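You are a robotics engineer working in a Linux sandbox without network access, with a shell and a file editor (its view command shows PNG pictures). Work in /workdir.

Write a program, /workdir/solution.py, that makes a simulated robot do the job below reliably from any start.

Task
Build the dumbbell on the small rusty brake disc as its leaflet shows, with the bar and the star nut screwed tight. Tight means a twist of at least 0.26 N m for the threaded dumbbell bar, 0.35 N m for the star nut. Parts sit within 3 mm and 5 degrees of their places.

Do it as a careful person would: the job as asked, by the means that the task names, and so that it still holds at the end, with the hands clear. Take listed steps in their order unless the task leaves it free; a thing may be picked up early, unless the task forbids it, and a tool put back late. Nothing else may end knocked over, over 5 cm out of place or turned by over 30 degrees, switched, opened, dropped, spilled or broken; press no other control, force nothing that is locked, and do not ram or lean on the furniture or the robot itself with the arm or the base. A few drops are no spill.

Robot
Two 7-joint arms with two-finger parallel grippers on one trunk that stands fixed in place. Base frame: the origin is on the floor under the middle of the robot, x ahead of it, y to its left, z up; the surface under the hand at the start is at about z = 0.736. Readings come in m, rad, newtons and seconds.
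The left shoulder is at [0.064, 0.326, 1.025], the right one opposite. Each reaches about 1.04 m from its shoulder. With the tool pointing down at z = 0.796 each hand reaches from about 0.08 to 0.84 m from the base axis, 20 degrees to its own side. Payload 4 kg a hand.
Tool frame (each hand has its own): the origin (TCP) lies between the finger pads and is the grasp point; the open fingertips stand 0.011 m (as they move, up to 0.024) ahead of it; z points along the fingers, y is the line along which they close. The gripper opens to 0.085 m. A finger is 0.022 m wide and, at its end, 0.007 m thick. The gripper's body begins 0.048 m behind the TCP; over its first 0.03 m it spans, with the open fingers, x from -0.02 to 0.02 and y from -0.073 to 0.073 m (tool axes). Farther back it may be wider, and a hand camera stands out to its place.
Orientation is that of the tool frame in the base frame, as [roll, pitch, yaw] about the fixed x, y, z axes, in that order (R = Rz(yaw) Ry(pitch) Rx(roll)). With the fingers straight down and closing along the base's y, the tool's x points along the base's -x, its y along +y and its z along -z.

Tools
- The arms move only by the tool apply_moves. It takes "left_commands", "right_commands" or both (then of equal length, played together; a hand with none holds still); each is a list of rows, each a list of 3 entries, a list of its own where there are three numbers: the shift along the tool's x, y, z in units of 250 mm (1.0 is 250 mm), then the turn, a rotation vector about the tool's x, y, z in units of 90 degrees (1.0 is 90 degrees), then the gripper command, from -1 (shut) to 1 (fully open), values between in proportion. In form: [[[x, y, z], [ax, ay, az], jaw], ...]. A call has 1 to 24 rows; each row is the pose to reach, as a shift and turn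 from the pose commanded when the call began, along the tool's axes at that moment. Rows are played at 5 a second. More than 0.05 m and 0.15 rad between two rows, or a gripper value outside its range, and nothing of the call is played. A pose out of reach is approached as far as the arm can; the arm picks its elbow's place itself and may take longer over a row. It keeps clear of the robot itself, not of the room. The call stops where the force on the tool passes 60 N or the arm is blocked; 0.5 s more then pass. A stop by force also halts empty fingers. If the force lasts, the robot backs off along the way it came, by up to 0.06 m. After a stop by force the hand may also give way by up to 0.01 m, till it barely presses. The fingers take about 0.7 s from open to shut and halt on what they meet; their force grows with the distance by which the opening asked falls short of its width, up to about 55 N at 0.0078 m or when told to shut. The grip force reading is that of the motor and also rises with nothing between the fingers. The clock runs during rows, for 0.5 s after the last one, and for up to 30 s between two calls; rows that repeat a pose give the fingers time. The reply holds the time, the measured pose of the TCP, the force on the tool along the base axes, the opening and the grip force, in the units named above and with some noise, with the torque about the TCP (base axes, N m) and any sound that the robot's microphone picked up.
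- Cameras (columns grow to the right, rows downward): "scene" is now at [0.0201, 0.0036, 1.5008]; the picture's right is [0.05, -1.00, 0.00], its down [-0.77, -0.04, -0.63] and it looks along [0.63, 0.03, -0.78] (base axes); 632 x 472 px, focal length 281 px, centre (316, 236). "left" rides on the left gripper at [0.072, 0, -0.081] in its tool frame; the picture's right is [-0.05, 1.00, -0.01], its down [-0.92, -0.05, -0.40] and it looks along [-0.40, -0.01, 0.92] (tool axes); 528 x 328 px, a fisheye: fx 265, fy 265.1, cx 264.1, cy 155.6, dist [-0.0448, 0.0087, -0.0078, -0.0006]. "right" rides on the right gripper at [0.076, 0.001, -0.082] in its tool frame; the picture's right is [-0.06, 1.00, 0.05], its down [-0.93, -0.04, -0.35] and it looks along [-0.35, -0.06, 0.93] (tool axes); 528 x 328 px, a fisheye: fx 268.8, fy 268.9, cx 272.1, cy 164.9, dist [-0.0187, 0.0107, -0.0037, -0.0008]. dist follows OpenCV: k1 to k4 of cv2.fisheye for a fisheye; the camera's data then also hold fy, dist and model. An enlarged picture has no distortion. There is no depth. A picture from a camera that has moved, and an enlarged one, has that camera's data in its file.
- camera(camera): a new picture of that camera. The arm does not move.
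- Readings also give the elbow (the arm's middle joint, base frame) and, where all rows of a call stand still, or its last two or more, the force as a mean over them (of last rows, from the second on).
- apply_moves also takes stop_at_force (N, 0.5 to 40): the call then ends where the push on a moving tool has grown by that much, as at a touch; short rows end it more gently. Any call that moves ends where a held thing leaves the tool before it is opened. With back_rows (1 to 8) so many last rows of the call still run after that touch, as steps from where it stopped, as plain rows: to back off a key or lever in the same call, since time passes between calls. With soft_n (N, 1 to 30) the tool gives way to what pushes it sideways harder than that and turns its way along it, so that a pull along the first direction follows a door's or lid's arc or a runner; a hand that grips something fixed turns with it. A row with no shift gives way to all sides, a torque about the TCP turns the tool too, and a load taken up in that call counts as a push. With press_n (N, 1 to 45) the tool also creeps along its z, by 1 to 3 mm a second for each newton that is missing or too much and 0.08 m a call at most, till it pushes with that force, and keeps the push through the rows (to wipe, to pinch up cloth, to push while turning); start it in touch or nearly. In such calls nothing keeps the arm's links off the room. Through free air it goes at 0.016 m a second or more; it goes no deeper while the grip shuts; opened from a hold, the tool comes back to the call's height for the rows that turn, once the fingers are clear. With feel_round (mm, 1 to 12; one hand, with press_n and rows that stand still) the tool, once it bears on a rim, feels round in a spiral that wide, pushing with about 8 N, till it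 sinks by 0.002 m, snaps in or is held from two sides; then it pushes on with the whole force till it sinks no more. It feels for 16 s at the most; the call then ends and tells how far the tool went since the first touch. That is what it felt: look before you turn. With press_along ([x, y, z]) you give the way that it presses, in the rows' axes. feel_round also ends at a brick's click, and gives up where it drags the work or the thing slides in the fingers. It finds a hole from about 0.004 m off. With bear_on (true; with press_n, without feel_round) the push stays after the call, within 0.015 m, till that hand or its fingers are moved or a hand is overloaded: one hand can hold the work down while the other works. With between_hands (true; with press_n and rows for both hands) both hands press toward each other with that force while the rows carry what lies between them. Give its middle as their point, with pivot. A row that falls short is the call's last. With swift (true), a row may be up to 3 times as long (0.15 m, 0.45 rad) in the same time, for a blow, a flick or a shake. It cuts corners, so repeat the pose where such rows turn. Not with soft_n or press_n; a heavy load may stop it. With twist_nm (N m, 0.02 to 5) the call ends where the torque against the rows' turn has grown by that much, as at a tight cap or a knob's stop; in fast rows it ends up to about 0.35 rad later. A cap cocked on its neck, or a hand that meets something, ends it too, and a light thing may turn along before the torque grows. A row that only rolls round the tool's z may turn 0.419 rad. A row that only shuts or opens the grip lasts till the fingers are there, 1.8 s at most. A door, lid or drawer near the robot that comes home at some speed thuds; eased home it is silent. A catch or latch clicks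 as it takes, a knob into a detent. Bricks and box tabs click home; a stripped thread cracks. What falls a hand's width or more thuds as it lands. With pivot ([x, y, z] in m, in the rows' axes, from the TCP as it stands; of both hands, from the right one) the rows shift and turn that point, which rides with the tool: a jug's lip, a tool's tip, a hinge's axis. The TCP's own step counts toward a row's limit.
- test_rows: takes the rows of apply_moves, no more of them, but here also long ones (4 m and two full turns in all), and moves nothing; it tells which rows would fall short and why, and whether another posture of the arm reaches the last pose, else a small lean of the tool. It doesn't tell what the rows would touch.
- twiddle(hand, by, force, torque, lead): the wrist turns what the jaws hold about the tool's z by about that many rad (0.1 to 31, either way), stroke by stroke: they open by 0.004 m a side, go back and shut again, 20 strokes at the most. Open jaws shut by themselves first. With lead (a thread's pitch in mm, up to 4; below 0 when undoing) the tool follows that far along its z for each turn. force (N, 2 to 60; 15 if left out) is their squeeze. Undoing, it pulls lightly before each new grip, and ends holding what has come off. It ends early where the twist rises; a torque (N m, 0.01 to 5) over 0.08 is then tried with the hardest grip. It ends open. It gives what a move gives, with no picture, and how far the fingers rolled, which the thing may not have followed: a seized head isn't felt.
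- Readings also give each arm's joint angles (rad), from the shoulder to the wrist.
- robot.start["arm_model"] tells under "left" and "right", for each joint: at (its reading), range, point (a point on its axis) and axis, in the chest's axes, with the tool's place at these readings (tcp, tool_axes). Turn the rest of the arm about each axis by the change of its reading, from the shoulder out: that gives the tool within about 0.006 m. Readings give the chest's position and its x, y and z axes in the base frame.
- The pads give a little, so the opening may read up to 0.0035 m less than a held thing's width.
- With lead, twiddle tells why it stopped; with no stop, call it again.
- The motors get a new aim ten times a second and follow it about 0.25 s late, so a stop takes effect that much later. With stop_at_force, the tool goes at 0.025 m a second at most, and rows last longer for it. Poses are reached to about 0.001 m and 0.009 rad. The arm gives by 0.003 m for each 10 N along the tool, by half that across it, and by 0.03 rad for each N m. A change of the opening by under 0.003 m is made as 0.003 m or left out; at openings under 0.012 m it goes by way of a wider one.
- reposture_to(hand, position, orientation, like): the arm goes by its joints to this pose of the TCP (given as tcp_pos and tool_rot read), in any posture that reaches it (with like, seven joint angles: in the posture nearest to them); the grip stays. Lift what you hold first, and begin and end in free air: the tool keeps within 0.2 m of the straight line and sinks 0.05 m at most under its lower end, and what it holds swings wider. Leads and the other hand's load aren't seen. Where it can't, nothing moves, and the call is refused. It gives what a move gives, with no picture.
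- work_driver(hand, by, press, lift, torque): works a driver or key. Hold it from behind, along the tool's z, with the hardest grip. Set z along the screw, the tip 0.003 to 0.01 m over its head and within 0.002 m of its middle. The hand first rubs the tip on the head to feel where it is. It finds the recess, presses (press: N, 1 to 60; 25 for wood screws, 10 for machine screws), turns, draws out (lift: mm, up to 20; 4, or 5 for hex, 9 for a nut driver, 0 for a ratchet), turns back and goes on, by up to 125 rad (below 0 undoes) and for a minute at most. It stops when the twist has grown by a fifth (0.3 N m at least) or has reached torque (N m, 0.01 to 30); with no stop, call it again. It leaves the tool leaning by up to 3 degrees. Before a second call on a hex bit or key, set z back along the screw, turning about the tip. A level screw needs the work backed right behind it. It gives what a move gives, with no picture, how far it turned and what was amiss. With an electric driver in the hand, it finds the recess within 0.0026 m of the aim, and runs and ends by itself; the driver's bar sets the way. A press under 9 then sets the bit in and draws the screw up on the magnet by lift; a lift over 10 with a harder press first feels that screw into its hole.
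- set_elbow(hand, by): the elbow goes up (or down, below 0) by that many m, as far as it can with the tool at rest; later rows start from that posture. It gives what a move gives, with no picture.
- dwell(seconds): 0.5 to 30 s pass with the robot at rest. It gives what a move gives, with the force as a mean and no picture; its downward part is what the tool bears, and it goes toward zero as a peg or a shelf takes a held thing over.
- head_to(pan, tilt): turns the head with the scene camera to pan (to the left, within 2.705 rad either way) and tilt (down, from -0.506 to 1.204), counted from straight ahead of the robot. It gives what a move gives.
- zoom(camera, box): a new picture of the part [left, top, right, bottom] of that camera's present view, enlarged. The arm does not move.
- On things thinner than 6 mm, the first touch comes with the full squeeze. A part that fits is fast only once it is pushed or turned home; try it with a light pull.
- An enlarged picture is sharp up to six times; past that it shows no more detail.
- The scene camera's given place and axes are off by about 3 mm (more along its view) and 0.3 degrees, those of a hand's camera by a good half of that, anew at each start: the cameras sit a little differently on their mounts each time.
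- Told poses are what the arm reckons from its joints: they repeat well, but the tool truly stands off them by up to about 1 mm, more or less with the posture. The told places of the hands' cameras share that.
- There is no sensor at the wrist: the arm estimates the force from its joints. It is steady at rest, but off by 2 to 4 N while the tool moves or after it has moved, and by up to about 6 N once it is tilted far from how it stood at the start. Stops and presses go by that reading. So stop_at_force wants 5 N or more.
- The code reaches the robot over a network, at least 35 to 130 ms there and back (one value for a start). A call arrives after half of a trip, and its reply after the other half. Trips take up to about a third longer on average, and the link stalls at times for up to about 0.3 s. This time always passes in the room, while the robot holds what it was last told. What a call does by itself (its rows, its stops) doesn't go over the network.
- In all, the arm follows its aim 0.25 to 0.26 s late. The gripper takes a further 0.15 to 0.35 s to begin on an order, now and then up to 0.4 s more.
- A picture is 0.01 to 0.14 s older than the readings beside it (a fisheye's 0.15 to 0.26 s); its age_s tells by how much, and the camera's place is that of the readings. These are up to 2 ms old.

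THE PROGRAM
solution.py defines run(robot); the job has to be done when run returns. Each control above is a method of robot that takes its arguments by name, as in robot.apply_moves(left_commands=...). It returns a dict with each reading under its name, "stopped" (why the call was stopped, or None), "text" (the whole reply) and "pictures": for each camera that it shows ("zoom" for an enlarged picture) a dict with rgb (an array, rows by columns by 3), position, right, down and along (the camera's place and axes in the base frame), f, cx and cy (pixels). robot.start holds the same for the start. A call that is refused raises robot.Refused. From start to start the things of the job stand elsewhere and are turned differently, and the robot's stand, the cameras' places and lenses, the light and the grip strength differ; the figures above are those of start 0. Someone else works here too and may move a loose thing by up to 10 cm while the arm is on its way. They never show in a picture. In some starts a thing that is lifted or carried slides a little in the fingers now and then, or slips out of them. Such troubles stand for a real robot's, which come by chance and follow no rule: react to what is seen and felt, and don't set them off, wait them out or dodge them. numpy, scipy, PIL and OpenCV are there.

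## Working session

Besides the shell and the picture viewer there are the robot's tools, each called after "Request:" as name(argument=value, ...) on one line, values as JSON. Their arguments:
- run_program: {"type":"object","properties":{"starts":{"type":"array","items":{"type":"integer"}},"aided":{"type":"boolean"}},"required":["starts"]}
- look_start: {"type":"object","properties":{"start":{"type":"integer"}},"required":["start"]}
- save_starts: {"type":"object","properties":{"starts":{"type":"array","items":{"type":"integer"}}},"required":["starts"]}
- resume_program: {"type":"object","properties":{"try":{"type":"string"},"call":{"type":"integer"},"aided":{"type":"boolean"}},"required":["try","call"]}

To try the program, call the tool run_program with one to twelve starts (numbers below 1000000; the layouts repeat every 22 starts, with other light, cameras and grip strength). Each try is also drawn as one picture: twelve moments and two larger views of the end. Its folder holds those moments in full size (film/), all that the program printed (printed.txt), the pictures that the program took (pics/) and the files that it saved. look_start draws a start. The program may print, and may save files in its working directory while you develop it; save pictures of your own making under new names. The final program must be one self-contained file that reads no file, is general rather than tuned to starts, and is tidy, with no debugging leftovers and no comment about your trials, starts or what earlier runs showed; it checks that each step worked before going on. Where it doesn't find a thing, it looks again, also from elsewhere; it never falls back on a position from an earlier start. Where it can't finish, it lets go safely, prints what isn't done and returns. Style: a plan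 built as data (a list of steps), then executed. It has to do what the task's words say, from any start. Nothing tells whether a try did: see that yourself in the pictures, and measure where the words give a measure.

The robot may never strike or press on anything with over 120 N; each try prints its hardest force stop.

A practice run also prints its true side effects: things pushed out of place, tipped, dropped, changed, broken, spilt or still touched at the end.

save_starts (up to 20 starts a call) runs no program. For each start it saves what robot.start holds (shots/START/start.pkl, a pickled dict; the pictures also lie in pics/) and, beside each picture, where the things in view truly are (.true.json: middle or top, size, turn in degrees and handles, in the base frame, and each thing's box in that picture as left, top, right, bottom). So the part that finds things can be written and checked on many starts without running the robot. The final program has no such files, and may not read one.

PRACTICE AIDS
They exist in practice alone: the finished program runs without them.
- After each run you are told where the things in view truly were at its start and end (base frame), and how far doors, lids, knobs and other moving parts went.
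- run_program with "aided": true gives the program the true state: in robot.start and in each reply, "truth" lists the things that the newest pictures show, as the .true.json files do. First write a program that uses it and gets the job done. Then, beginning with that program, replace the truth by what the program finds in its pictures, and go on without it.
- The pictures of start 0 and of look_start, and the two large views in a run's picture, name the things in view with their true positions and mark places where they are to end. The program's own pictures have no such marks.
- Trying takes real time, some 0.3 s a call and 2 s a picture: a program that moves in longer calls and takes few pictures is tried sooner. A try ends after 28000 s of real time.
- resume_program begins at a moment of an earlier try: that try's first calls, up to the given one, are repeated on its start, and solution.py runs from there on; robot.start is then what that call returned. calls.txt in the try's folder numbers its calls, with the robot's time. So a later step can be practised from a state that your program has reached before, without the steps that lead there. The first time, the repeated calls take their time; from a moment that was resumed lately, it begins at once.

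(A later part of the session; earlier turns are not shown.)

```bash
cd /workdir && cat dev/hook.py dev/drop.py mk.sh mkd.sh lg.sh lw.sh lr.sh tmp/sub.py tmp/ld.py tmp/va.py; cat tmp/pl3.py; ls runs | tail -12
```

```text
# ---- development hooks
import pickle, traceback, time
_LOG=open('log.txt','w'); _FITS=[]; _ST={'n':0,'truth':[],'t':0}; _VIEWS=[]
_NAME={'rim':'rusty','hub':'rusty','rusty disc':'rusty','grey disc':'grey','bar':'threaded','bar tip':'threaded','grip':'dumbbell grip','sprocket':'timing','guard':'hand g','washer':'thick brass','star nut':'star','block':'bar block'}
def _log(*a): print(_ST['n'],*a,file=_LOG,flush=True)
def _mm(v): return np.round(np.array(v)*1e3,1).tolist()
def _err(p):
    c=[(np.r_[t['centre'][:2],t['foot_top_z'][0]],t) for t in _ST['truth'] if t['name'].startswith(_NAME.get(p.kind,'?'))]
    if not c: return ''
    f,t=min(c,key=lambda x:np.linalg.norm(x[0]-p.foot)); return f"err {_mm(p.foot-f)} tilt {t['tilt']} yaw {t['yaw']}"
def _rel():
    y={t['name'][:4]:t['yaw'] for t in _ST['truth']}
    return 'rel %s/%s/%s'%(y.get('rust'),(y.get('thre',0)-y.get('rust',0))%360,(y.get('star',0)-y.get('thre',0))%360)
class _Spy:
    def __init__(s,r): s.r=r; s.start=r.start; s.Refused=r.Refused
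    def __getattr__(s,n):
        def f(**k):
            _ST['n']+=1
            if _ST['n']>1400: raise SystemExit('too many calls')
            o=getattr(s.r,n)(**k)
            if o.get('truth'):
                for t in o['truth']:
                    old=[u for u in _ST['truth'] if u['name']==t['name']]; c=np.array(t['centre'])
                    near=min(np.linalg.norm(c-o[h+'_tcp_pos']) for h in SIDE) if 'left_tcp_pos' in o else 1
                    if len(old)==sum(u['name']==t['name'] for u in o['truth']) and near>0.06 and min(np.linalg.norm(c-u['centre']) for u in old)>0.008:
                        _log('JUMP',t['name'],[u['centre'] for u in old],'->',t['centre'],'tilt',t['tilt'],'hand %.2f'%near)
                _ST['truth']=o['truth']
            if n=='apply_moves':
                h='left' if 'left_commands' in k else 'right'
                ex=[l for l in o['text'].split('\n') if not l.startswith(('time_s','left','right','chest','head','stopped'))]
                _log('  mv',h[0],o['time_s'],len(k[h+'_commands']),{a:b for a,b in k.items() if 'comm' not in a and 'along' not in a} or '',o[h+'_tcp_pos'],o[h+'_tool_rot'][2],'F',o[h+'_ft_force'],'Mz',o[h+'_moment'][2],'w',o[h+'_gripper_width'],o[h+'_finger_force'],_rel(),'q',np.round(o[h+'_joint angles'],1).tolist(),(o['stopped'] or '')[:90],ex or '')
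            return o
        return f
_fit=fit
def fit(view,part,reach,depth=0.0,lean=None):
    r=_fit(view,part,reach,depth,lean)
    who=traceback.extract_stack(limit=2)[0].name
    if view.hand or who in('from_head','survey','check_unmoved'):
        _log('FIT',who,'hand' if view.hand else 'head',r.kind,'m %.2f'%r.match,'moved',_mm(r.foot-part.foot),'lean %.1f'%np.degrees(np.arccos(min(1,r.turn[2,2]))),_err(r))
        if view.hand: _FITS.append(dict(n=_ST['n'],who=who,pic=view.picture,eye=view.eye,hand=view.hand,part=vars(part).copy(),res=vars(r).copy(),args=(reach,depth,lean),truth=_ST['truth']))
    return r
def _wrap(cls,name,after):
    old=getattr(cls,name)
    def new(*a,**k):
        t=time.process_time(); r=old(*a,**k); after(r,time.process_time()-t,*a); return r
    setattr(cls,name,new)
def _spot(r,t,b,bench,likely):
    view=bench.view
    _log('SPOT %.1fs'%t,[(p.kind,_mm(p.foot[:2]),round(float(p.match),2),_err(p)[4:].split(' tilt')[0]) for p in b.loose]); _VIEWS.append(dict(n=_ST['n'],pic=view.picture,eye=view.eye,hand=view.hand,base=vars(b.base).copy(),stack=list(b.stack),loose=[vars(p).copy() for p in b.loose],truth=_ST['truth']))
_wrap(Builder,'spot',_spot)
_wrap(Builder,'gauge',lambda r,t,b,*s:_log('BASE',_mm(b.base.foot),'unit %.4f'%(b.base.unit*1e3),b.base.match,_err(b.base),'head',_mm(b.head_error),'cams',[_mm(h.camera_error) for h in b.hands.values()]))
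for _n,_tag in (('job','JOB'),('setting_up','SETUP')):
    _wrap(Planner,_n,lambda j,t,*a,tag=_tag:_log(tag+' %.1fs'%t,*([j.part.kind,j.hand,_mm(j.part.foot),'heading %.2f'%j.heading,j.tilt,j.posture,'to',_mm(j.carry[-1][0][:2])] if j else ['none'])))
_ANY=[]
def _any(r,t,views,part,middles):
    p=r[0]; c=[u for u in _ST['truth'] if u['name'].startswith(_NAME[p.kind])]; u=min(c,key=lambda u:np.linalg.norm(u['centre']-p.middle)) if c else None
    _log('ANY %.0fs'%t,p.kind,len(middles),_mm(p.middle),'tilt %.0f'%np.degrees(np.arccos(p.turn[2,2])),[round(float(q.match),2) for q in r[::3]],u and ('err',_mm(p.middle-u['centre']),u['tilt']))
    _ANY.append(dict(n=_ST['n'],views=[dict(pic=v.picture,eye=v.eye,hand=v.hand) for v in views],part=vars(part).copy(),middles=middles,res=vars(p).copy(),truth=_ST['truth']))
_faw=fit_any_way
def fit_any_way(*a):
    t=time.process_time(); r=_faw(*a); _any(r,time.process_time()-t,*a); return r
_wrap(Builder,'lower',lambda r,t,b,h,p,g,axis,height:_log('LOWERED',p.kind,_mm(b.carried(p,g,h.pose).foot-axis-UP*height*p.unit)))
_print=print
def print(*a,**k):
    _print(*a,**k)
    if 'file' not in k: _log('PRINT',*a)
_wrap(Builder,'wind',lambda r,t,b,h,p,*a:_log('WOUND',p.kind,_rel()))
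_tg=Builder.tighten
def _tighten(h,ax,idle,tq,most):
    r=_tg(h,ax,idle,tq,most); _log('TIGHTEN',most,'idle %.2f'%idle,'angle %.2f'%r[0],'twist %.2f'%(r[1] or 0),_rel(),'grip',h.reading('finger_force')); return r
Builder.tighten=staticmethod(_tighten)
_run=run
def run(robot):
    try: _run(_Spy(robot))
    finally: pickle.dump(dict(fits=_FITS,views=_VIEWS,any=_ANY),open('data.pkl','wb'))

# ---- forced drops, to practise the recovery
_DROP={}
_bring=Builder.bring
def _bring2(self,kind,height):
    if 'rng' not in _DROP:
        g=_DROP['rng']=np.random.default_rng(int(self.robot.start['pictures']['scene']['rgb'].sum())+SEED)
        _DROP['todo']=[k for k,p in CHANCE.items() if g.random()<p]; _log('PRINT todo',_DROP['todo'])
    _DROP['b']=self; return _bring(self,kind,height)
Builder.bring=_bring2
_wrap(Builder,'pick_up',lambda r,t,b,h,job:_DROP.update(job=job,part=r[0],grasp=r[1]))
_travel=Hand.travel
def _travel2(self,way,step=0.04):
    job=_DROP.get('job')
    if step==0.03 and job.enter and job.part.kind in _DROP['todo']:
        g,b,k=_DROP['rng'],_DROP['b'],job.part.kind; _DROP['todo'].remove(k); T=trace(way)
        at=lambda pose:b.carried(_DROP['part'],_DROP['grasp'],pose).foot-b.base.foot
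        if k in('bar','grip','grey disc'): _travel(self,T[:1+int(g.random()*len(T)*.6)],step)
        else:
            r=g.uniform(.055,.11) if k in('sprocket','guard') else g.uniform(.05,.075)
            T=[p for a,c in zip(T,T[1:]) for p in between(a,c,.005,.1)]
            i=next(i for i,p in enumerate(T) if np.hypot(*at(p)[:2])<r); _travel(self,T[:i:6]+[T[i]],step)
            if k in('sprocket','guard'): _travel(self,[raised(T[i],g.uniform(.05,.09)-at(T[i])[2])],step)
        _log('PRINT DROP',k,_mm(at(self.pose))); self.grip(job.opening); self.play([(np.zeros(3),np.zeros(3),self.jaw)]*5); self.grip(0)
        raise Trouble('dropped on purpose')
    return _travel(self,way,step)
Hand.travel=_travel2
#!/bin/bash
cd /workdir; cat src/*.py dev/hook.py > solution.py && python -c "import ast;ast.parse(open('solution.py').read())"
#!/bin/bash
cd /workdir; ./mk.sh; (echo "SEED=$1; CHANCE=$2"; cat dev/drop.py) >> solution.py
#!/bin/bash
# lg.sh run from to [width]
awk -v a=$2 -v b=$3 '$1>=a && $1<=b' /workdir/runs/$1/log.txt | grep -v SPOT | sed "s/ rel [^ ]*//; s/ tilt 0//; s/ lean 0.0//; s/stopped in row/STOP/; s/{'stop_at_force': \([0-9]*\)}/f\1/; s/ ([a-z]* hand)//; s/, / /g; s/  */ /g" | { if [ -z "$Q" ]; then sed 's/ q \[[^]]*\]//'; else cat; fi; } | cut -c1-${4:-130}
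#!/bin/bash
/workdir/lr.sh $1 $2 $3 220 | awk '/ mv /{for(i=1;i<=NF;i++){if($i=="Mz")m=$(i+1); if($i=="w")w=$(i+1); if($i=="rel")r=$(i+1); if($i=="q7")q=$(i+1); if($i=="F")f=$(i+1)" "$(i+2)" "$(i+3)}; print $1,$5,f,m,int(w*1000),r,q,(/STOP/?"STOP":"")}' | paste -d'|' - - -
#!/bin/bash
awk -v a=$2 -v b=$3 '$1>=a && $1<=b' /workdir/runs/$1/log.txt | grep -v SPOT | sed "s/ tilt 0//; s/ lean 0.0//; s/stopped in row/STOP/; s/ ([a-z]* hand)//; s/, / /g; s/  */ /g; s/{'twist_nm': \([0-9.]*\)}/t\1/; s/{'stop_at_force': \([0-9]*\)}/f\1/; s/ q \[[^]]* \([-0-9.]*\)\]/ q7 \1/; s/\.0\//\//g" | cut -c1-${4:-140}
def sub(f,a,b):
    f='/workdir/src/'+{'a':'a_data','b':'b_vision','c':'c_plan','d':'d_robot','e':'e_build'}[f]+'.py' if len(f)==1 else f
    s=open(f).read(); assert s.count(a)==1,(f,a,s.count(a)); open(f,'w').write(s.replace(a,b))
def cut(f,a,b,new):
    f='/workdir/src/'+{'a':'a_data','b':'b_vision','c':'c_plan','d':'d_robot','e':'e_build'}[f[0]]+'.py'; s=open(f).read(); i=s.index(a); j=s.index(b,i); open(f,'w').write(s[:i]+new+s[j:])
import pickle,glob,sys,os
sys.path.insert(0,'/workdir')
exec(''.join(open(f).read() for f in sorted(glob.glob('/workdir/src/*.py'))))
from mont import mont
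def load(run): return pickle.load(open(f'/workdir/runs/{run}/data.pkl','rb'))
def vw(f): return View(f['pic'],f['eye']-np.array(f['pic']['position']),f['hand'])
NAME={'rim':'rusty','hub':'rusty','rusty disc':'rusty','grey disc':'grey','bar':'threaded','bar tip':'threaded','grip':'dumbbell grip','sprocket':'timing','guard':'hand g','washer':'thick brass','star nut':'star','block':'bar block'}
def tr(truth,kind,near=None):
    c=[(np.r_[t['centre'][:2],t['foot_top_z'][0]],t) for t in truth if t['name'].startswith(NAME[kind])]
    if not c: return None,None
    return min(c,key=lambda x:0 if near is None else np.linalg.norm(x[0]-near))
def draw(view,parts,k=1,col=(0,255,0)):
    im=cv2.resize(view.picture['rgb'],None,fx=k,fy=k,interpolation=cv2.INTER_CUBIC)[...,::-1].copy()
    for p in parts:
        if not p.shape.circles: continue
        pts,_=outline(p,view)
        for u in view.pixels(p.place(pts)): cv2.circle(im,tuple(((u+.5)*k-.5).round().astype(int).tolist()),1,col,-1)
    return im
def grid(ims,cols,out,size=400):
    ims=[cv2.resize(i,(size,int(size*i.shape[0]/i.shape[1])),interpolation=cv2.INTER_AREA) for i in ims]
    h=max(i.shape[0] for i in ims); ims=[np.pad(i,((0,h-i.shape[0]),(0,0),(0,0))) for i in ims]
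    while len(ims)%cols: ims.append(np.zeros_like(ims[0]))
    cv2.imwrite(out,np.vstack([np.hstack(ims[i:i+cols]) for i in range(0,len(ims),cols)]))
def mm(v): return np.round(np.array(v)*1e3,1).tolist()
# va.py run n ... : draw the any-way fits
exec(open('/workdir/tmp/ld.py').read())
ims=[]
for a in sys.argv[1:]:
    if '_' in a: F=load(a)['any']; continue
    f=[f for f in F if f['n']==int(a)][-1]
    ims+=[np.clip(draw(vw(v),[Part(**f['res'])])*1.7,0,255).astype('u1') for v in f['views']]
grid(ims,min(4,len(ims)),'/workdir/tmp/a.png',380)
exec(open('/workdir/tmp/pl2.py').read().split("if __name__")[0])
rng=np.random.default_rng(int(sys.argv[1]))
runs=['019_start1','019_start2','019_start3','019_start5','019_start6','019_start7','019_start8','019_start9','019_start10','019_start11']
W=[]
for run in runs:
    s=int(run.split('start')[1]); f=load(run)['views'][1]; A,base,loose,_=shot(s%22)
    loose=[p for p in loose if p.kind!='block']; loose+=[Part('block',p.at(-17),p.unit) for p in loose if p.kind=='bar']
    W.append((A,base,loose,Bench(vw(f),base.foot[2],base.unit).clutter([base],loose,0.0)))
FITS=[s for s in PLAN if s['do']=='fit']
for case in sys.argv[2:]:
  out=[]
  for A,base,loose,cl in W:
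    kind,how=case.split(':'); u=base.unit; loose=list(loose); built=[base]
    for st in FITS:
        loose.remove([p for p in loose if p.kind==st['part']][0])
        if st['part']==kind: break
        built.append(Part(st['part'],base.at(st['rests_at']),u))
    sh=SHAPES[kind]; pl=Planner(A,built,loose,cl,[])
    for _ in range(3000):
        a=rng.uniform(-np.pi,np.pi); d=rotation(a*UP)[:,0]
        if how=='lie':
            th=np.pi/2+(0.09 if kind=='bar' else 0); mid=np.array([rng.uniform(.4,.78),rng.uniform(-.3,.35),base.foot[2]+u*(19.5 if kind=='bar' else sh.radius)])
        elif how=='out':
            th=rng.uniform(.55,.9); mid=base.foot+d*u*(85+29.5/np.tan(th)-sh.radius*np.cos(th)+sh.height/2*np.sin(th))+UP*u*(sh.radius*np.sin(th)+sh.height/2*np.cos(th))
        elif how=='in':
            th=-.2 if kind=='sprocket' else .5; mid=base.foot+d*u*50+UP*u*((28 if kind=='sprocket' else 40)+sh.height/2)
        elif how=='next':
            th=0; mid=base.foot+d*u*(86+sh.radius)+UP*u*sh.height/2
        ax=d*np.sin(th)+UP*np.cos(th); p=Part(kind,mid-ax*sh.height/2*u,u,leaning(ax)@rotation(UP*rng.uniform(0,6)),fallen=how!='next')
        pts=p.place(np.vstack([ring(t[1],z,12) for t in sh.tubes for z in np.linspace(*t[2:],12)]))
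        if gap_to(loose+(built if how=='lie' else []),pts)>0.002 and pl.clutter_gap(pts)>0: break
    t=time.time()
    try:
        j=pl.job([p],st['rests_at']) if kind=='bar' or how=='next' else None; tag='D'
        if not j and kind!='bar': j=pl.setting_up(p); tag=''
    except Trouble: j=None
    if not j and kind!='bar':
        G=list(pl.grasps([p],ANY_TILT)); f=[g for g in G if pl.gap(trace([pl.arms[g.hand].rests[g.posture][0],raised_to(g.grasp,pl.high),g.grasp]),g.bodies()[0],pl.besides(p))>.0025]
        f2=[g for g in f if pl.track(g.hand,pl.arms[g.hand].rests[g.posture][1],[pl.arms[g.hand].rests[g.posture][0],raised_to(g.grasp,pl.high),g.grasp])]
        near=min(loose,key=lambda q:np.linalg.norm(q.foot-mid))
        print('   ',case,mid[:2].round(2),'reach',len(G),'fetch',len(f),'track',len(f2),[[id(x) for x in G].index(id(g)) for g in f2[:3]],'clgap',pl.clutter_gap(pts),near.kind,round(np.linalg.norm(near.foot-mid),2))
    out.append((f"{tag}{j.hand[0]}{j.posture[0]}{j.tilt}" if j else f"FAIL{mid[:2].round(2)}a{a:.1f}h{len(list(pl.holds(p,sh.tilts if kind=='bar' else ANY_TILT)))}")+(f" {time.time()-t:.0f}s" if time.time()-t>8 else ''))
  print(case,' | '.join(out),flush=True)
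020_start7
020_start8
021_start2
021_start22
021_start26
021_start31
021_start45
021_start47
021_start49
021_start50
021_start7
021_start8
```

```bash
cd /workdir && grep -n "TIGHTEN\|WOUND\|PRINT" runs/021_start7/log.txt | head -30; for r in runs/02[01]*; do echo $r; grep -h "TIGHTEN\|WOUND" $r/log.txt | cut -c1-100 | head -12; done
```

```text
26:30 PRINT todo ['bar', 'sprocket', 'guard', 'grip', 'washer', 'star nut']
46:48 PRINT DROP bar [84.4, 226.2, 56.1]
64:64 PRINT fit bar: dropped on purpose
123:118 TIGHTEN 0.8 idle -0.15 angle 0.45 twist 0.00 rel -79.0/77.0/296.0 grip 69.4
144:138 TIGHTEN 0.8 idle -0.08 angle 0.80 twist 0.25 rel -79.0/151.0/222.0 grip 69.7
147:140 WOUND bar rel -79.0/151.0/222.0
180:173 TIGHTEN 0.6 idle 0.38 angle 0.15 twist 0.00 rel -79.0/143.0/230.0 grip 68.3
190:182 PRINT screw bar: the bar does not get tight
211:204 TIGHTEN 0.8 idle 0.07 angle 0.15 twist 0.00 rel -79.0/64.0/309.0 grip 69.6
222:214 TIGHTEN 0.8 idle 0.12 angle 0.15 twist 0.58 rel -87.0/29.0/352.0 grip 69.5
225:216 WOUND bar rel -87.0/30.0/351.0
256:246 PRINT DROP sprocket [-47.4, -76.2, 68.2]
273:257 PRINT fit sprocket: dropped on purpose
358:338 PRINT DROP guard [-11.9, -74.0, 53.5]
370:349 PRINT fit guard: dropped on purpose
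421:394 PRINT DROP grip [-150.0, -129.3, 72.2]
435:406 PRINT fit grip: dropped on purpose
472:437 PRINT fit guard: no hand can take the guard without touching something else
478:441 PRINT fit guard: no hand can take the guard without touching something else
484:445 PRINT fit guard: no hand can take the guard without touching something else
490:449 PRINT fit guard: no hand can take the guard without touching something else
496:453 PRINT fit guard: no hand can take the guard without touching something else
502:457 PRINT fit guard: no hand can take the guard without touching something else
508:461 PRINT fit guard: no hand can take the guard without touching something else
514:465 PRINT fit guard: no hand can take the guard without touching something else
515:465 PRINT Not done: fit guard, fit sprocket, fit grey disc, fit washer, fit star nut, screw star nut
runs/020_start10
84 TIGHTEN 0.8 idle 0.02 angle 0.15 twist 0.00 rel -94.0/72.0/327.0 grip 32.0
92 TIGHTEN 0.8 idle 0.04 angle 0.15 twist 0.00 rel -94.0/281.0/118.0 grip 31.2
114 TIGHTEN 0.8 idle 0.04 angle 0.80 twist 0.22 rel -94.0/331.0/68.0 grip 31.2
116 WOUND bar rel -94.0/331.0/68.0
152 TIGHTEN 0.6 idle -0.05 angle 0.30 twist 0.59 rel -102.0/331.0/76.0 grip 31.3
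473 TIGHTEN 0.8 idle 0.04 angle 0.50 twist 0.61 rel -101.0/331.0/147.0 grip 31.3
475 WOUND star nut rel -101.0/331.0/147.0
runs/020_start2
90 TIGHTEN 0.8 idle -0.05 angle 0.15 twist 0.00 rel -89.0/44.0/307.0 grip 49.0
104 TIGHTEN 0.8 idle -0.04 angle 0.40 twist 0.52 rel -91.0/119.0/234.0 grip 48.6
106 WOUND bar rel -91.0/119.0/234.0
runs/020_start22
90 TIGHTEN 0.8 idle 0.01 angle 0.15 twist 0.00 rel -77.0/52.0/280.0 grip 84.4
94 TIGHTEN 0.8 idle 0.01 angle 0.10 twist 0.60 rel -80.0/218.0/117.0 grip 84.5
96 WOUND bar rel -80.0/218.0/117.0
runs/020_start23
103 TIGHTEN 0.8 idle -0.05 angle 0.60 twist 0.00 rel -91.0/291.0/69.0 grip 89.5
116 TIGHTEN 0.8 idle -0.05 angle 0.35 twist 0.53 rel -96.0/62.0/303.0 grip 89.9
118 WOUND bar rel -96.0/62.0/303.0
430 TIGHTEN 0.8 idle -0.05 angle 0.70 twist 0.61 rel -96.0/63.0/346.0 grip 85.7
432 WOUND star nut rel -96.0/63.0/346.0
runs/020_start25
101 TIGHTEN 0.8 idle -0.02 angle 0.30 twist 0.44 rel -95.0/78.0/288.0 grip 70.2
103 WOUND bar rel -95.0/78.0/288.0
374 TIGHTEN 0.8 idle -0.02 angle 0.15 twist 0.00 rel -95.0/78.0/143.0 grip 68.6
417 TIGHTEN 0.8 idle -0.02 angle 0.55 twist 0.69 rel -95.0/72.0/105.0 grip 66.8
419 WOUND star nut rel -95.0/72.0/105.0
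runs/020_start26
runs/020_start27
116 TIGHTEN 0.8 idle 0.10 angle 0.15 twist 0.00 rel -87.0/224.0/148.0 grip 50.6
125 TIGHTEN 0.8 idle 0.07 angle 0.15 twist 0.00 rel -87.0/77.0/295.0 grip 51.0
129 TIGHTEN 0.8 idle 0.07 angle 0.10 twist 0.51 rel -88.0/291.0/82.0 grip 50.8
131 WOUND bar rel -88.0/291.0/82.0
432 TIGHTEN 0.8 idle -0.01 angle 0.60 twist 0.00 rel -88.0/291.0/145.0 grip 50.3
460 TIGHTEN 0.8 idle 0.03 angle 0.15 twist 0.00 rel -88.0/291.0/135.0 grip 49.8
474 TIGHTEN 0.8 idle 0.04 angle 0.45 twist 0.56 rel -88.0/291.0/327.0 grip 49.4
476 WOUND star nut rel -88.0/291.0/326.0
runs/020_start28
95 TIGHTEN 0.8 idle 0.06 angle 0.15 twist 0.00 rel -76.0/182.0/175.0 grip 34.2
112 TIGHTEN 0.8 idle 0.06 angle 0.80 twist 0.32 rel -77.0/171.0/187.0 grip 33.8
114 WOUND bar rel -77.0/171.0/187.0
148 TIGHTEN 0.6 idle 0.04 angle 0.20 twist 0.53 rel -84.0/171.0/194.0 grip 33.1
442 TIGHTEN 0.8 idle 0.04 angle 0.15 twist 0.00 rel -83.0/171.0/134.0 grip 33.3
460 TIGHTEN 0.8 idle 0.05 angle 0.40 twist 0.58 rel -84.0/171.0/151.0 grip 33.5
462 WOUND star nut rel -84.0/171.0/151.0
runs/020_start31
10635 TIGHTEN 0.8 idle 0.05 angle 0.65 twist 0.39 rel -85.0/247.0/128.0 grip 41.7
10637 WOUND bar rel -93.0/244.0/139.0
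10697 TIGHTEN 0.8 idle 0.25 angle 0.15 twist 0.00 rel -97.0/266.0/121.0 grip 42.0
10723 TIGHTEN 0.8 idle 0.25 angle 0.80 twist 0.21 rel -97.0/263.0/124.0 grip 42.1
10725 WOUND bar rel -101.0/314.0/77.0
10756 TIGHTEN 0.8 idle 0.28 angle 0.15 twist 0.00 rel -102.0/271.0/121.0 grip 42.3
10769 TIGHTEN 0.8 idle 0.28 angle 0.55 twist 0.00 rel -112.0/5.0/37.0 grip 42.0
10785 TIGHTEN 0.8 idle 0.28 angle 0.65 twist 0.00 rel -114.0/4.0/40.0 grip 42.0
10808 TIGHTEN 0.8 idle 0.28 angle 0.80 twist 0.23 rel -115.0/5.0/40.0 grip 41.8
10810 WOUND bar rel -115.0/5.0/40.0
runs/020_start33
99 TIGHTEN 0.8 idle -0.32 angle 0.40 twist 0.00 rel -88.0/33.0/319.0 grip 33.6
107 TIGHTEN 0.8 idle -0.33 angle 0.15 twist 0.00 rel -88.0/263.0/89.0 grip 33.5
122 TIGHTEN 0.8 idle -0.33 angle 0.70 twist 0.43 rel -90.0/207.0/147.0 grip 33.9
124 WOUND bar rel -90.0/207.0/147.0
433 TIGHTEN 0.8 idle -0.29 angle 0.25 twist 0.62 rel -90.0/207.0/289.0 grip 33.2
435 WOUND star nut rel -90.0/207.0/289.0
runs/020_start7
119 TIGHTEN 0.8 idle 0.00 angle 0.40 twist 0.00 rel -86.0/15.0/5.0 grip 70.2
177 TIGHTEN 0.8 idle 0.00 angle 0.80 twist 0.18 rel -86.0/4.0/16.0 grip 69.8
179 WOUND bar rel -77.0/164.0/207.0
runs/020_start8
113 TIGHTEN 0.8 idle -0.25 angle 0.80 twist 0.28 rel -103.0/287.0/36.0 grip 31.8
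115 WOUND bar rel -103.0/287.0/36.0
151 TIGHTEN 0.6 idle 0.47 angle 0.30 twist 0.47 rel -109.0/287.0/42.0 grip 30.0
runs/021_start2
128 TIGHTEN 0.8 idle -0.06 angle 0.15 twist 0.00 rel -89.0/213.0/138.0 grip 48.4
135 TIGHTEN 0.8 idle -0.06 angle 0.30 twist 0.43 rel -91.0/117.0/236.0 grip 48.7
137 WOUND bar rel -91.0/117.0/236.0
runs/021_start22
runs/021_start26
92 TIGHTEN 0.8 idle 0.08 angle 0.15 twist 0.00 rel -61.0/117.0/217.0 grip 49.4
106 TIGHTEN 0.8 idle 0.05 angle 0.45 twist 0.53 rel -65.0/69.0/269.0 grip 49.8
108 WOUND bar rel -65.0/69.0/269.0
runs/021_start31
87 TIGHTEN 0.8 idle 0.11 angle 0.15 twist 0.00 rel -76.0/292.0/74.0 grip 42.2
99 TIGHTEN 0.8 idle 0.10 angle 0.30 twist 0.45 rel -77.0/4.0/3.0 grip 41.9
101 WOUND bar rel -77.0/4.0/3.0
runs/021_start45
126 TIGHTEN 0.8 idle 0.09 angle 0.15 twist 0.69 rel -101.0/63.0/307.0 grip 93.7
128 WOUND bar rel -100.0/62.0/307.0
runs/021_start47
115 TIGHTEN 0.8 idle -0.09 angle 0.15 twist 0.00 rel -96.0/209.0/158.0 grip 55.9
119 TIGHTEN 0.8 idle -0.09 angle 0.15 twist 0.00 rel -96.0/181.0/186.0 grip 56.1
129 TIGHTEN 0.8 idle -0.09 angle 0.45 twist 0.58 rel -96.0/88.0/279.0 grip 55.9
131 WOUND bar rel -96.0/88.0/279.0
runs/021_start49
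137 TIGHTEN 0.8 idle 0.03 angle 0.80 twist 0.32 rel -88.0/300.0/73.0 grip 33.1
139 WOUND bar rel -88.0/300.0/73.0
173 TIGHTEN 0.6 idle 0.15 angle 0.25 twist 0.66 rel -91.0/293.0/83.0 grip 32.9
560 TIGHTEN 0.8 idle -0.03 angle 0.15 twist 0.00 rel -91.0/293.0/171.0 grip 32.8
599 TIGHTEN 0.8 idle -0.00 angle 0.45 twist 0.65 rel -91.0/293.0/330.0 grip 32.1
601 WOUND star nut rel -91.0/293.0/330.0
runs/021_start50
103 TIGHTEN 0.8 idle -0.05 angle 0.50 twist 0.48 rel -80.0/169.0/192.0 grip 58.9
105 WOUND bar rel -80.0/169.0/192.0
runs/021_start7
118 TIGHTEN 0.8 idle -0.15 angle 0.45 twist 0.00 rel -79.0/77.0/296.0 grip 69.4
138 TIGHTEN 0.8 idle -0.08 angle 0.80 twist 0.25 rel -79.0/151.0/222.0 grip 69.7
140 WOUND bar rel -79.0/151.0/222.0
173 TIGHTEN 0.6 idle 0.38 angle 0.15 twist 0.00 rel -79.0/143.0/230.0 grip 68.3
204 TIGHTEN 0.8 idle 0.07 angle 0.15 twist 0.00 rel -79.0/64.0/309.0 grip 69.6
214 TIGHTEN 0.8 idle 0.12 angle 0.15 twist 0.58 rel -87.0/29.0/352.0 grip 69.5
216 WOUND bar rel -87.0/30.0/351.0
runs/021_start8
97 TIGHTEN 0.8 idle -0.18 angle 0.15 twist 0.00 rel -103.0/356.0/327.0 grip 31.6
109 TIGHTEN 0.8 idle -0.20 angle 0.40 twist 0.00 rel -102.0/301.0/21.0 grip 31.9
118 TIGHTEN 0.8 idle -0.22 angle 0.15 twist 0.00 rel -102.0/288.0/34.0 grip 32.2
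122 TIGHTEN 0.8 idle -0.22 angle 0.15 twist 0.00 rel -103.0/289.0/34.0 grip 31.5
139 TIGHTEN 0.8 idle -0.22 angle 0.80 twist 0.25 rel -103.0/288.0/35.0 grip 31.8
141 WOUND bar rel -103.0/288.0/35.0
174 TIGHTEN 0.6 idle 0.28 angle 0.15 twist 0.51 rel -105.0/288.0/37.0 grip 30.6
887 TIGHTEN 0.8 idle -0.22 angle 0.60 twist 0.64 rel -105.0/288.0/308.0 grip 31.6
889 WOUND star nut rel -105.0/288.0/308.0
```

```bash
cd /workdir && ./lw.sh 021_start7 98 140; ./lw.sh 021_start7 196 216; grep -n "FIT" runs/021_start7/log.txt | awk -F: '$1>100 && $1<160' | cut -c1-140
```

```text
98 6 [-1.9 1.0 0.9] 0.69 0 -79/343/30.0 -0.8 |99 4 [-2.2 1.6 0.5] 0.46 0 -79/343/30.0 -0.8 |100 12 [-6.6 7.2 25.1] 0.69 0 -79/343/30.0 -0.7 
101 2 [-0.7 -0.1 -2.2] 0.02 34 -79/343/30.0 0.1 |102 7 [0.3 1.7 -1.6] 0.0 34 -79/343/30.0 -0.2 |103 4 [-1.0 0.5 -1.9] 0.01 34 -79/343/30.0 -0.2 
105 4 [-0.4 0.1 -1.5] 0.07 34 -79/343/30.0 -0.2 |106 2 [-0.9 0.0 0.0] 0.1 34 -79/343/30.0 -0.2 |107 6 [0.1 -0.7 -0.7] -0.17 34 -79/343/30.0 1.6 
108 2 [-1.1 -2.1 -0.9] -0.13 18 -79/343/30.0 1.6 |109 15 [-1.7 0.1 0.2] 0.04 18 -79/103/270.0 -1.8 |110 3 [-0.7 -0.4 0.0] 0.13 18 -79/100/273.0 -1.9 
111 3 [-0.7 -0.7 -0.2] 0.02 18 -79/97/276.0 -1.9 |112 3 [-0.1 -0.4 0.8] -0.02 18 -79/94/279.0 -2.0 |113 3 [-0.6 1.1 2.0] -0.05 18 -79/91/282.0 -2.0 
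114 3 [-1.2 0.0 3.2] -0.07 18 -79/88/285.0 -2.1 |115 3 [-1.1 0.9 2.2] -0.13 18 -79/86/287.0 -2.1 |116 3 [-0.4 -0.1 2.2] -0.12 18 -79/83/290.0 -2.1 
117 3 [0.0 0.0 1.5] -0.13 18 -79/80/293.0 -2.2 |118 3 [-3.1 0.1 -0.5] -0.13 18 -79/77/296.0 -2.2 |119 2 [-2.0 -0.2 -1.8] -0.1 34 -79/77/296.0 -2.2 
120 11 [-1.2 0.2 -1.5] -0.05 34 -79/77/296.0 1.2 |121 2 [-1.0 -1.0 -1.9] 0.03 18 -79/77/296.0 1.2 |122 15 [-1.7 -0.6 -0.7] 0.13 18 -79/197/176.0 -2.3 
123 3 [-2.4 -0.4 -0.7] 0.18 18 -79/194/179.0 -2.3 |124 3 [-3.2 -1.8 -0.9] 0.16 18 -79/192/181.0 -2.4 |125 3 [-2.1 -2.1 -1.4] 0.15 18 -79/189/184.0 -2.4 
126 3 [-2.7 -1.4 -0.2] 0.16 18 -79/186/187.0 -2.4 |127 3 [-1.5 -0.2 -1.8] 0.01 18 -79/183/190.0 -2.5 |128 3 [-2.3 -0.1 -2.1] 0.05 18 -79/180/193.0 -2.5 
129 3 [-2.3 0.5 -1.3] 0.09 18 -79/177/196.0 -2.6 |130 3 [-2.6 0.3 -0.2] 0.16 18 -79/174/199.0 -2.6 |131 3 [0.7 0.2 0.1] 0.13 18 -79/171/202.0 -2.7 
132 3 [1.0 1.1 -1.7] 0.05 18 -79/168/205.0 -2.7 |133 3 [2.1 0.1 -2.3] 0.07 18 -79/166/207.0 -2.8 |134 3 [1.1 1.9 -1.6] 0.07 18 -79/163/210.0 -2.8 
135 3 [2.6 -0.1 -1.4] 0.07 18 -79/160/213.0 -2.9 |136 3 [1.8 0.6 -2.2] -0.02 18 -79/157/216.0 -2.9 |137 3 [1.0 -0.4 -1.4] -0.04 18 -79/154/219.0 -3.0 
138 3 [0.5 -1.3 -2.9] 0.0 18 -79/151/222.0 -3.0 |139 2 [-1.1 -1.2 -3.4] -0.04 34 -79/151/222.0 -3.0 |140 9 [0.3 -0.3 0.1] 0.07 34 -79/151/222.0 -0.4 
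196 4 [-1.4 0.8 -1.0] -0.01 34 -79/143/230.0 -0.2 |197 2 [-0.7 1.1 -0.9] 0.02 34 -79/143/230.0 -0.2 |198 6 [-1.5 0.5 -0.9] 0.08 34 -79/143/230.0 1.6 
199 2 [-1.0 0.4 0.1] 0.05 18 -79/143/230.0 1.6 |200 4 [-1.0 -2.1 0.7] -0.12 18 -79/82/291.0 0.9 |201 20 [-2.4 -1.9 -2.8] 0.03 18 -79/72/301.0 0.7 STOP
202 3 [-3.0 -0.3 -1.0] 0.06 18 -79/69/304.0 0.7 |203 3 [-4.1 -1.0 -1.2] 0.06 18 -79/66/307.0 0.6 |204 3 [-3.0 -1.0 -0.8] 0.11 18 -79/64/309.0 0.6 
205 20 [-3.1 0.3 0.4] 0.02 18 -79/303/70.0 -1.4 |206 7 [-4.6 1.3 -1.5] 0.1 18 -79/263/110.0 -2.0 |207 2 [-1.4 1.0 -1.2] 0.14 34 -79/263/110.0 -2.0 
208 11 [-0.1 -1.2 -1.1] 0.11 34 -79/263/110.0 1.6 |209 2 [-2.8 -2.1 -0.2] 0.23 18 -79/263/110.0 1.6 |210 20 [-3.0 -2.3 0.0] 0.0 18 -79/143/230.0 -0.3 
211 20 [-5.1 2.1 -0.4] -0.12 18 -83/32/345.0 -2.2 STOP|212 3 [-3.2 0.9 -1.6] 0.17 18 -83/30/347.0 -2.2 |213 3 [-5.2 1.3 0.6] 0.7 18 -85/30/349.0 -2.2 
214 3 [-6.9 0.8 -0.6] 0.81 18 -87/29/352.0 -2.3 |215 2 [0.7 1.7 -0.7] -0.03 35 -87/30/351.0 -2.3 |216 6 [-0.5 -0.6 -1.1] -0.06 35 -87/30/351.0 -0.4 
108:104 FIT sight hand bar tip m 0.58 moved [-1.5, -0.8, -0.1] lean 0.0 err [0.5, -0.6, -0.8] tilt 0 yaw -96.0
150:143 FIT sight hand bar tip m 0.63 moved [0.1, -0.2, 1.4] lean 0.0 err [-0.4, -0.8, -1.4] tilt 0 yaw 72.0
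158:152 FIT survey head rim m 0.62 moved [0.0, -0.0, 0.0] lean 0.0 err [1.1, 0.2, 0.5] tilt 0 yaw -79.0
```

```bash
cd /workdir && grep -H "ANY" runs/021*/log.txt | sed 's/runs.021_//; s/.log.txt//; s/, / /g' | awk -F: '{c[$1]++; if (c[$1]<=9) print}' | cut -c1-150; python tmp/va.py 021_start31 154 021_start26 331 021_start45 533 021_start7 268
```

```text
start2:296 ANY 26s grip 2959 [727.5 -74.4 755.6] tilt 89 [0.7 0.7 0.66 0.66] ('err' [-1.5 0.6 -1.4] 90)
start2:352 ANY 22s grip 2266 [613.2 6.6 772.4] tilt 109 [0.7 0.67 0.61 0.43] ('err' [-1.8 -0.4 -2.6] 110)
start2:531 ANY 4s washer 2035 [515.0 14.9 974.3] tilt 2 [0.6 0.6 0.6 0.59] ('err' [-1.0 -0.1 -0.7] 0)
start22:92 ANY 59s bar 1782 [706.6 266.8 749.6] tilt 86 [0.23 0.23 0.19 0.15] ('err' [-3.4 19.8 -123.4] 0)
start22:99 ANY 35s bar 814 [803.2 289.6 773.3] tilt 101 [0.18 0.18 0.18 0.15] ('err' [93.2 42.6 -99.7] 0)
start22:125 ANY 64s bar 1958 [706.7 267.7 751.0] tilt 86 [0.23 0.19 0.15 0.06] ('err' [-3.3 20.7 -122.0] 0)
start22:152 ANY 62s bar 1903 [706.1 267.3 749.1] tilt 86 [0.24 0.2 0.19 0.16] ('err' [-3.9 20.3 -123.9] 0)
start22:180 ANY 61s bar 1870 [706.6 267.2 750.2] tilt 86 [0.24 0.2 0.16 0.04] ('err' [-3.4 20.2 -122.8] 0)
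start22:187 ANY 39s bar 1122 [803.6 289.4 768.8] tilt 101 [0.19 0.19 0.18 0.17] ('err' [93.6 42.4 -104.2] 0)
start22:227 ANY 49s bar 1507 [611.4 82.8 745.0] tilt 82 [0.19 0.18 0.17 0.11] ('err' [-98.6 -164.2 -128.0] 0)
start22:236 ANY 18s bar 407 [511.4 40.4 794.0] tilt 96 [0.13 0.12 0.11 0.07] ('err' [-198.6 -206.6 -79.0] 0)
start22:274 ANY 51s bar 1562 [574.4 102.5 756.9] tilt 89 [0.18 0.17 0.11 0.08] ('err' [-135.6 -144.5 -116.1] 0)
start26:331 ANY 6s sprocket 2486 [529.9 49.5 746.2] tilt 98 [0.51 0.47 0.46 0.35] ('err' [-41.1 3.5 -28.8] 0)
start31:154 ANY 4s sprocket 1199 [515.6 -8.9 769.9] tilt 93 [0.57 0.5 0.38 0.3] ('err' [-33.4 14.1 -0.1] 11)
start45:271 ANY 17s grip 1826 [620.3 -5.6 755.4] tilt 90 [0.73 0.73 0.7 0.7] ('err' [-0.7 -1.6 -1.6] 90)
start45:533 ANY 2s star nut 275 [680.9 398.3 742.2] tilt 79 [0.52 0.5 0.44 0.39] ('err' [47.9 19.3 -25.8] 90)
start45:546 ANY 2s star nut 275 [670.5 404.3 749.2] tilt 79 [0.54 0.48 0.39 0.36] ('err' [37.5 25.3 -18.8] 90)
start45:558 ANY 2s star nut 231 [673.2 404.0 748.5] tilt 79 [0.53 0.47 0.44 0.39] ('err' [40.2 25.0 -19.5] 90)
start45:570 ANY 2s star nut 253 [670.5 404.3 747.7] tilt 79 [0.54 0.44 0.42 0.39] ('err' [37.5 25.3 -20.3] 90)
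start45:582 ANY 2s star nut 275 [679.6 399.9 750.7] tilt 78 [0.54 0.45 0.43 0.39] ('err' [46.6 20.9 -17.3] 90)
start45:594 ANY 2s star nut 275 [676.6 400.9 752.2] tilt 78 [0.54 0.45 0.44 0.39] ('err' [43.6 21.9 -15.8] 90)
start45:620 ANY 2s star nut 242 [683.6 401.0 734.5] tilt 79 [0.56 0.48 0.44 0.41] ('err' [42.6 22.0 -33.5] 90)
start47:244 ANY 19s grip 1628 [796.0 23.8 755.4] tilt 89 [0.73 0.69 0.58 0.45] ('err' [2.0 -2.2 -0.6] 90)
start47:256 ANY 18s grip 1595 [795.6 23.5 755.6] tilt 89 [0.71 0.64 0.56 0.52] ('err' [1.6 -2.5 -0.4] 90)
start47:268 ANY 19s grip 1628 [795.4 23.1 757.2] tilt 90 [0.73 0.71 0.67 0.46] ('err' [1.4 -2.9 1.2] 90)
start47:280 ANY 18s grip 1628 [795.7 23.8 755.8] tilt 90 [0.74 0.55 0.46 0.45] ('err' [1.7 -2.2 -0.2] 90)
start47:292 ANY 17s grip 1518 [795.5 23.7 755.5] tilt 90 [0.73 0.61 0.52 0.44] ('err' [1.5 -2.3 -0.5] 90)
start47:305 ANY 19s grip 1628 [795.3 23.4 756.7] tilt 90 [0.67 0.62 0.61 0.44] ('err' [1.3 -2.6 0.7] 90)
start47:317 ANY 18s grip 1628 [795.4 23.7 755.9] tilt 90 [0.72 0.58 0.45 0.44] ('err' [1.4 -2.3 -0.1] 90)
start49:466 ANY 4s washer 2090 [528.6 -22.1 964.6] tilt 2 [0.63 0.63 0.63 0.63] ('err' [0.6 -0.1 -1.4] 0)
start50:267 ANY 19s grip 1969 [554.4 -118.3 758.3] tilt 89 [0.71 0.7 0.7 0.68] ('err' [0.4 0.7 -0.7] 90)
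start50:279 ANY 16s grip 1705 [554.3 -118.4 758.9] tilt 89 [0.71 0.71 0.7 0.69] ('err' [0.3 0.6 -0.1] 90)
start50:292 ANY 17s grip 1683 [554.2 -118.2 758.4] tilt 89 [0.72 0.71 0.7 0.68] ('err' [0.2 0.8 -0.6] 90)
start50:304 ANY 17s grip 1694 [554.4 -118.4 759.0] tilt 90 [0.71 0.71 0.68 0.66] ('err' [0.4 0.6 -0.0] 90)
start50:317 ANY 16s grip 1705 [554.5 -118.5 758.5] tilt 89 [0.71 0.71 0.7 0.68] ('err' [0.5 0.5 -0.5] 90)
start50:329 ANY 17s grip 1694 [554.7 -118.1 757.9] tilt 89 [0.7 0.7 0.7 0.68] ('err' [0.7 0.9 -1.1] 90)
start7:268 ANY 4s sprocket 990 [619.4 -196.9 792.0] tilt 74 [0.29 0.25 0.21 0.19] ('err' [-0.6 1.1 15.0] 90)
start8:224 ANY 5s sprocket 1529 [489.0 -50.3 777.6] tilt 2 [0.48 0.48 0.48 0.46] ('err' [-1.0 -1.3 -1.4] 0)
start8:317 ANY 3s guard 847 [524.1 -88.7 761.1] tilt 54 [0.59 0.59 0.58 0.31] ('err' [-0.9 -1.7 -1.9] 54)
start8:406 ANY 19s grip 2112 [712.5 -122.1 753.2] tilt 91 [0.71 0.71 0.67 0.6] ('err' [-0.5 -2.1 -0.8] 90)
start8:435 ANY 14s grip 1595 [703.6 -100.9 752.6] tilt 95 [0.69 0.67 0.66 0.59] ('err' [-0.4 -1.9 -1.4] 90)
start8:492 ANY 14s grip 1639 [625.5 -194.4 753.3] tilt 90 [0.63 0.62 0.61 0.61] ('err' [-1.5 -2.4 -0.7] 90)
```

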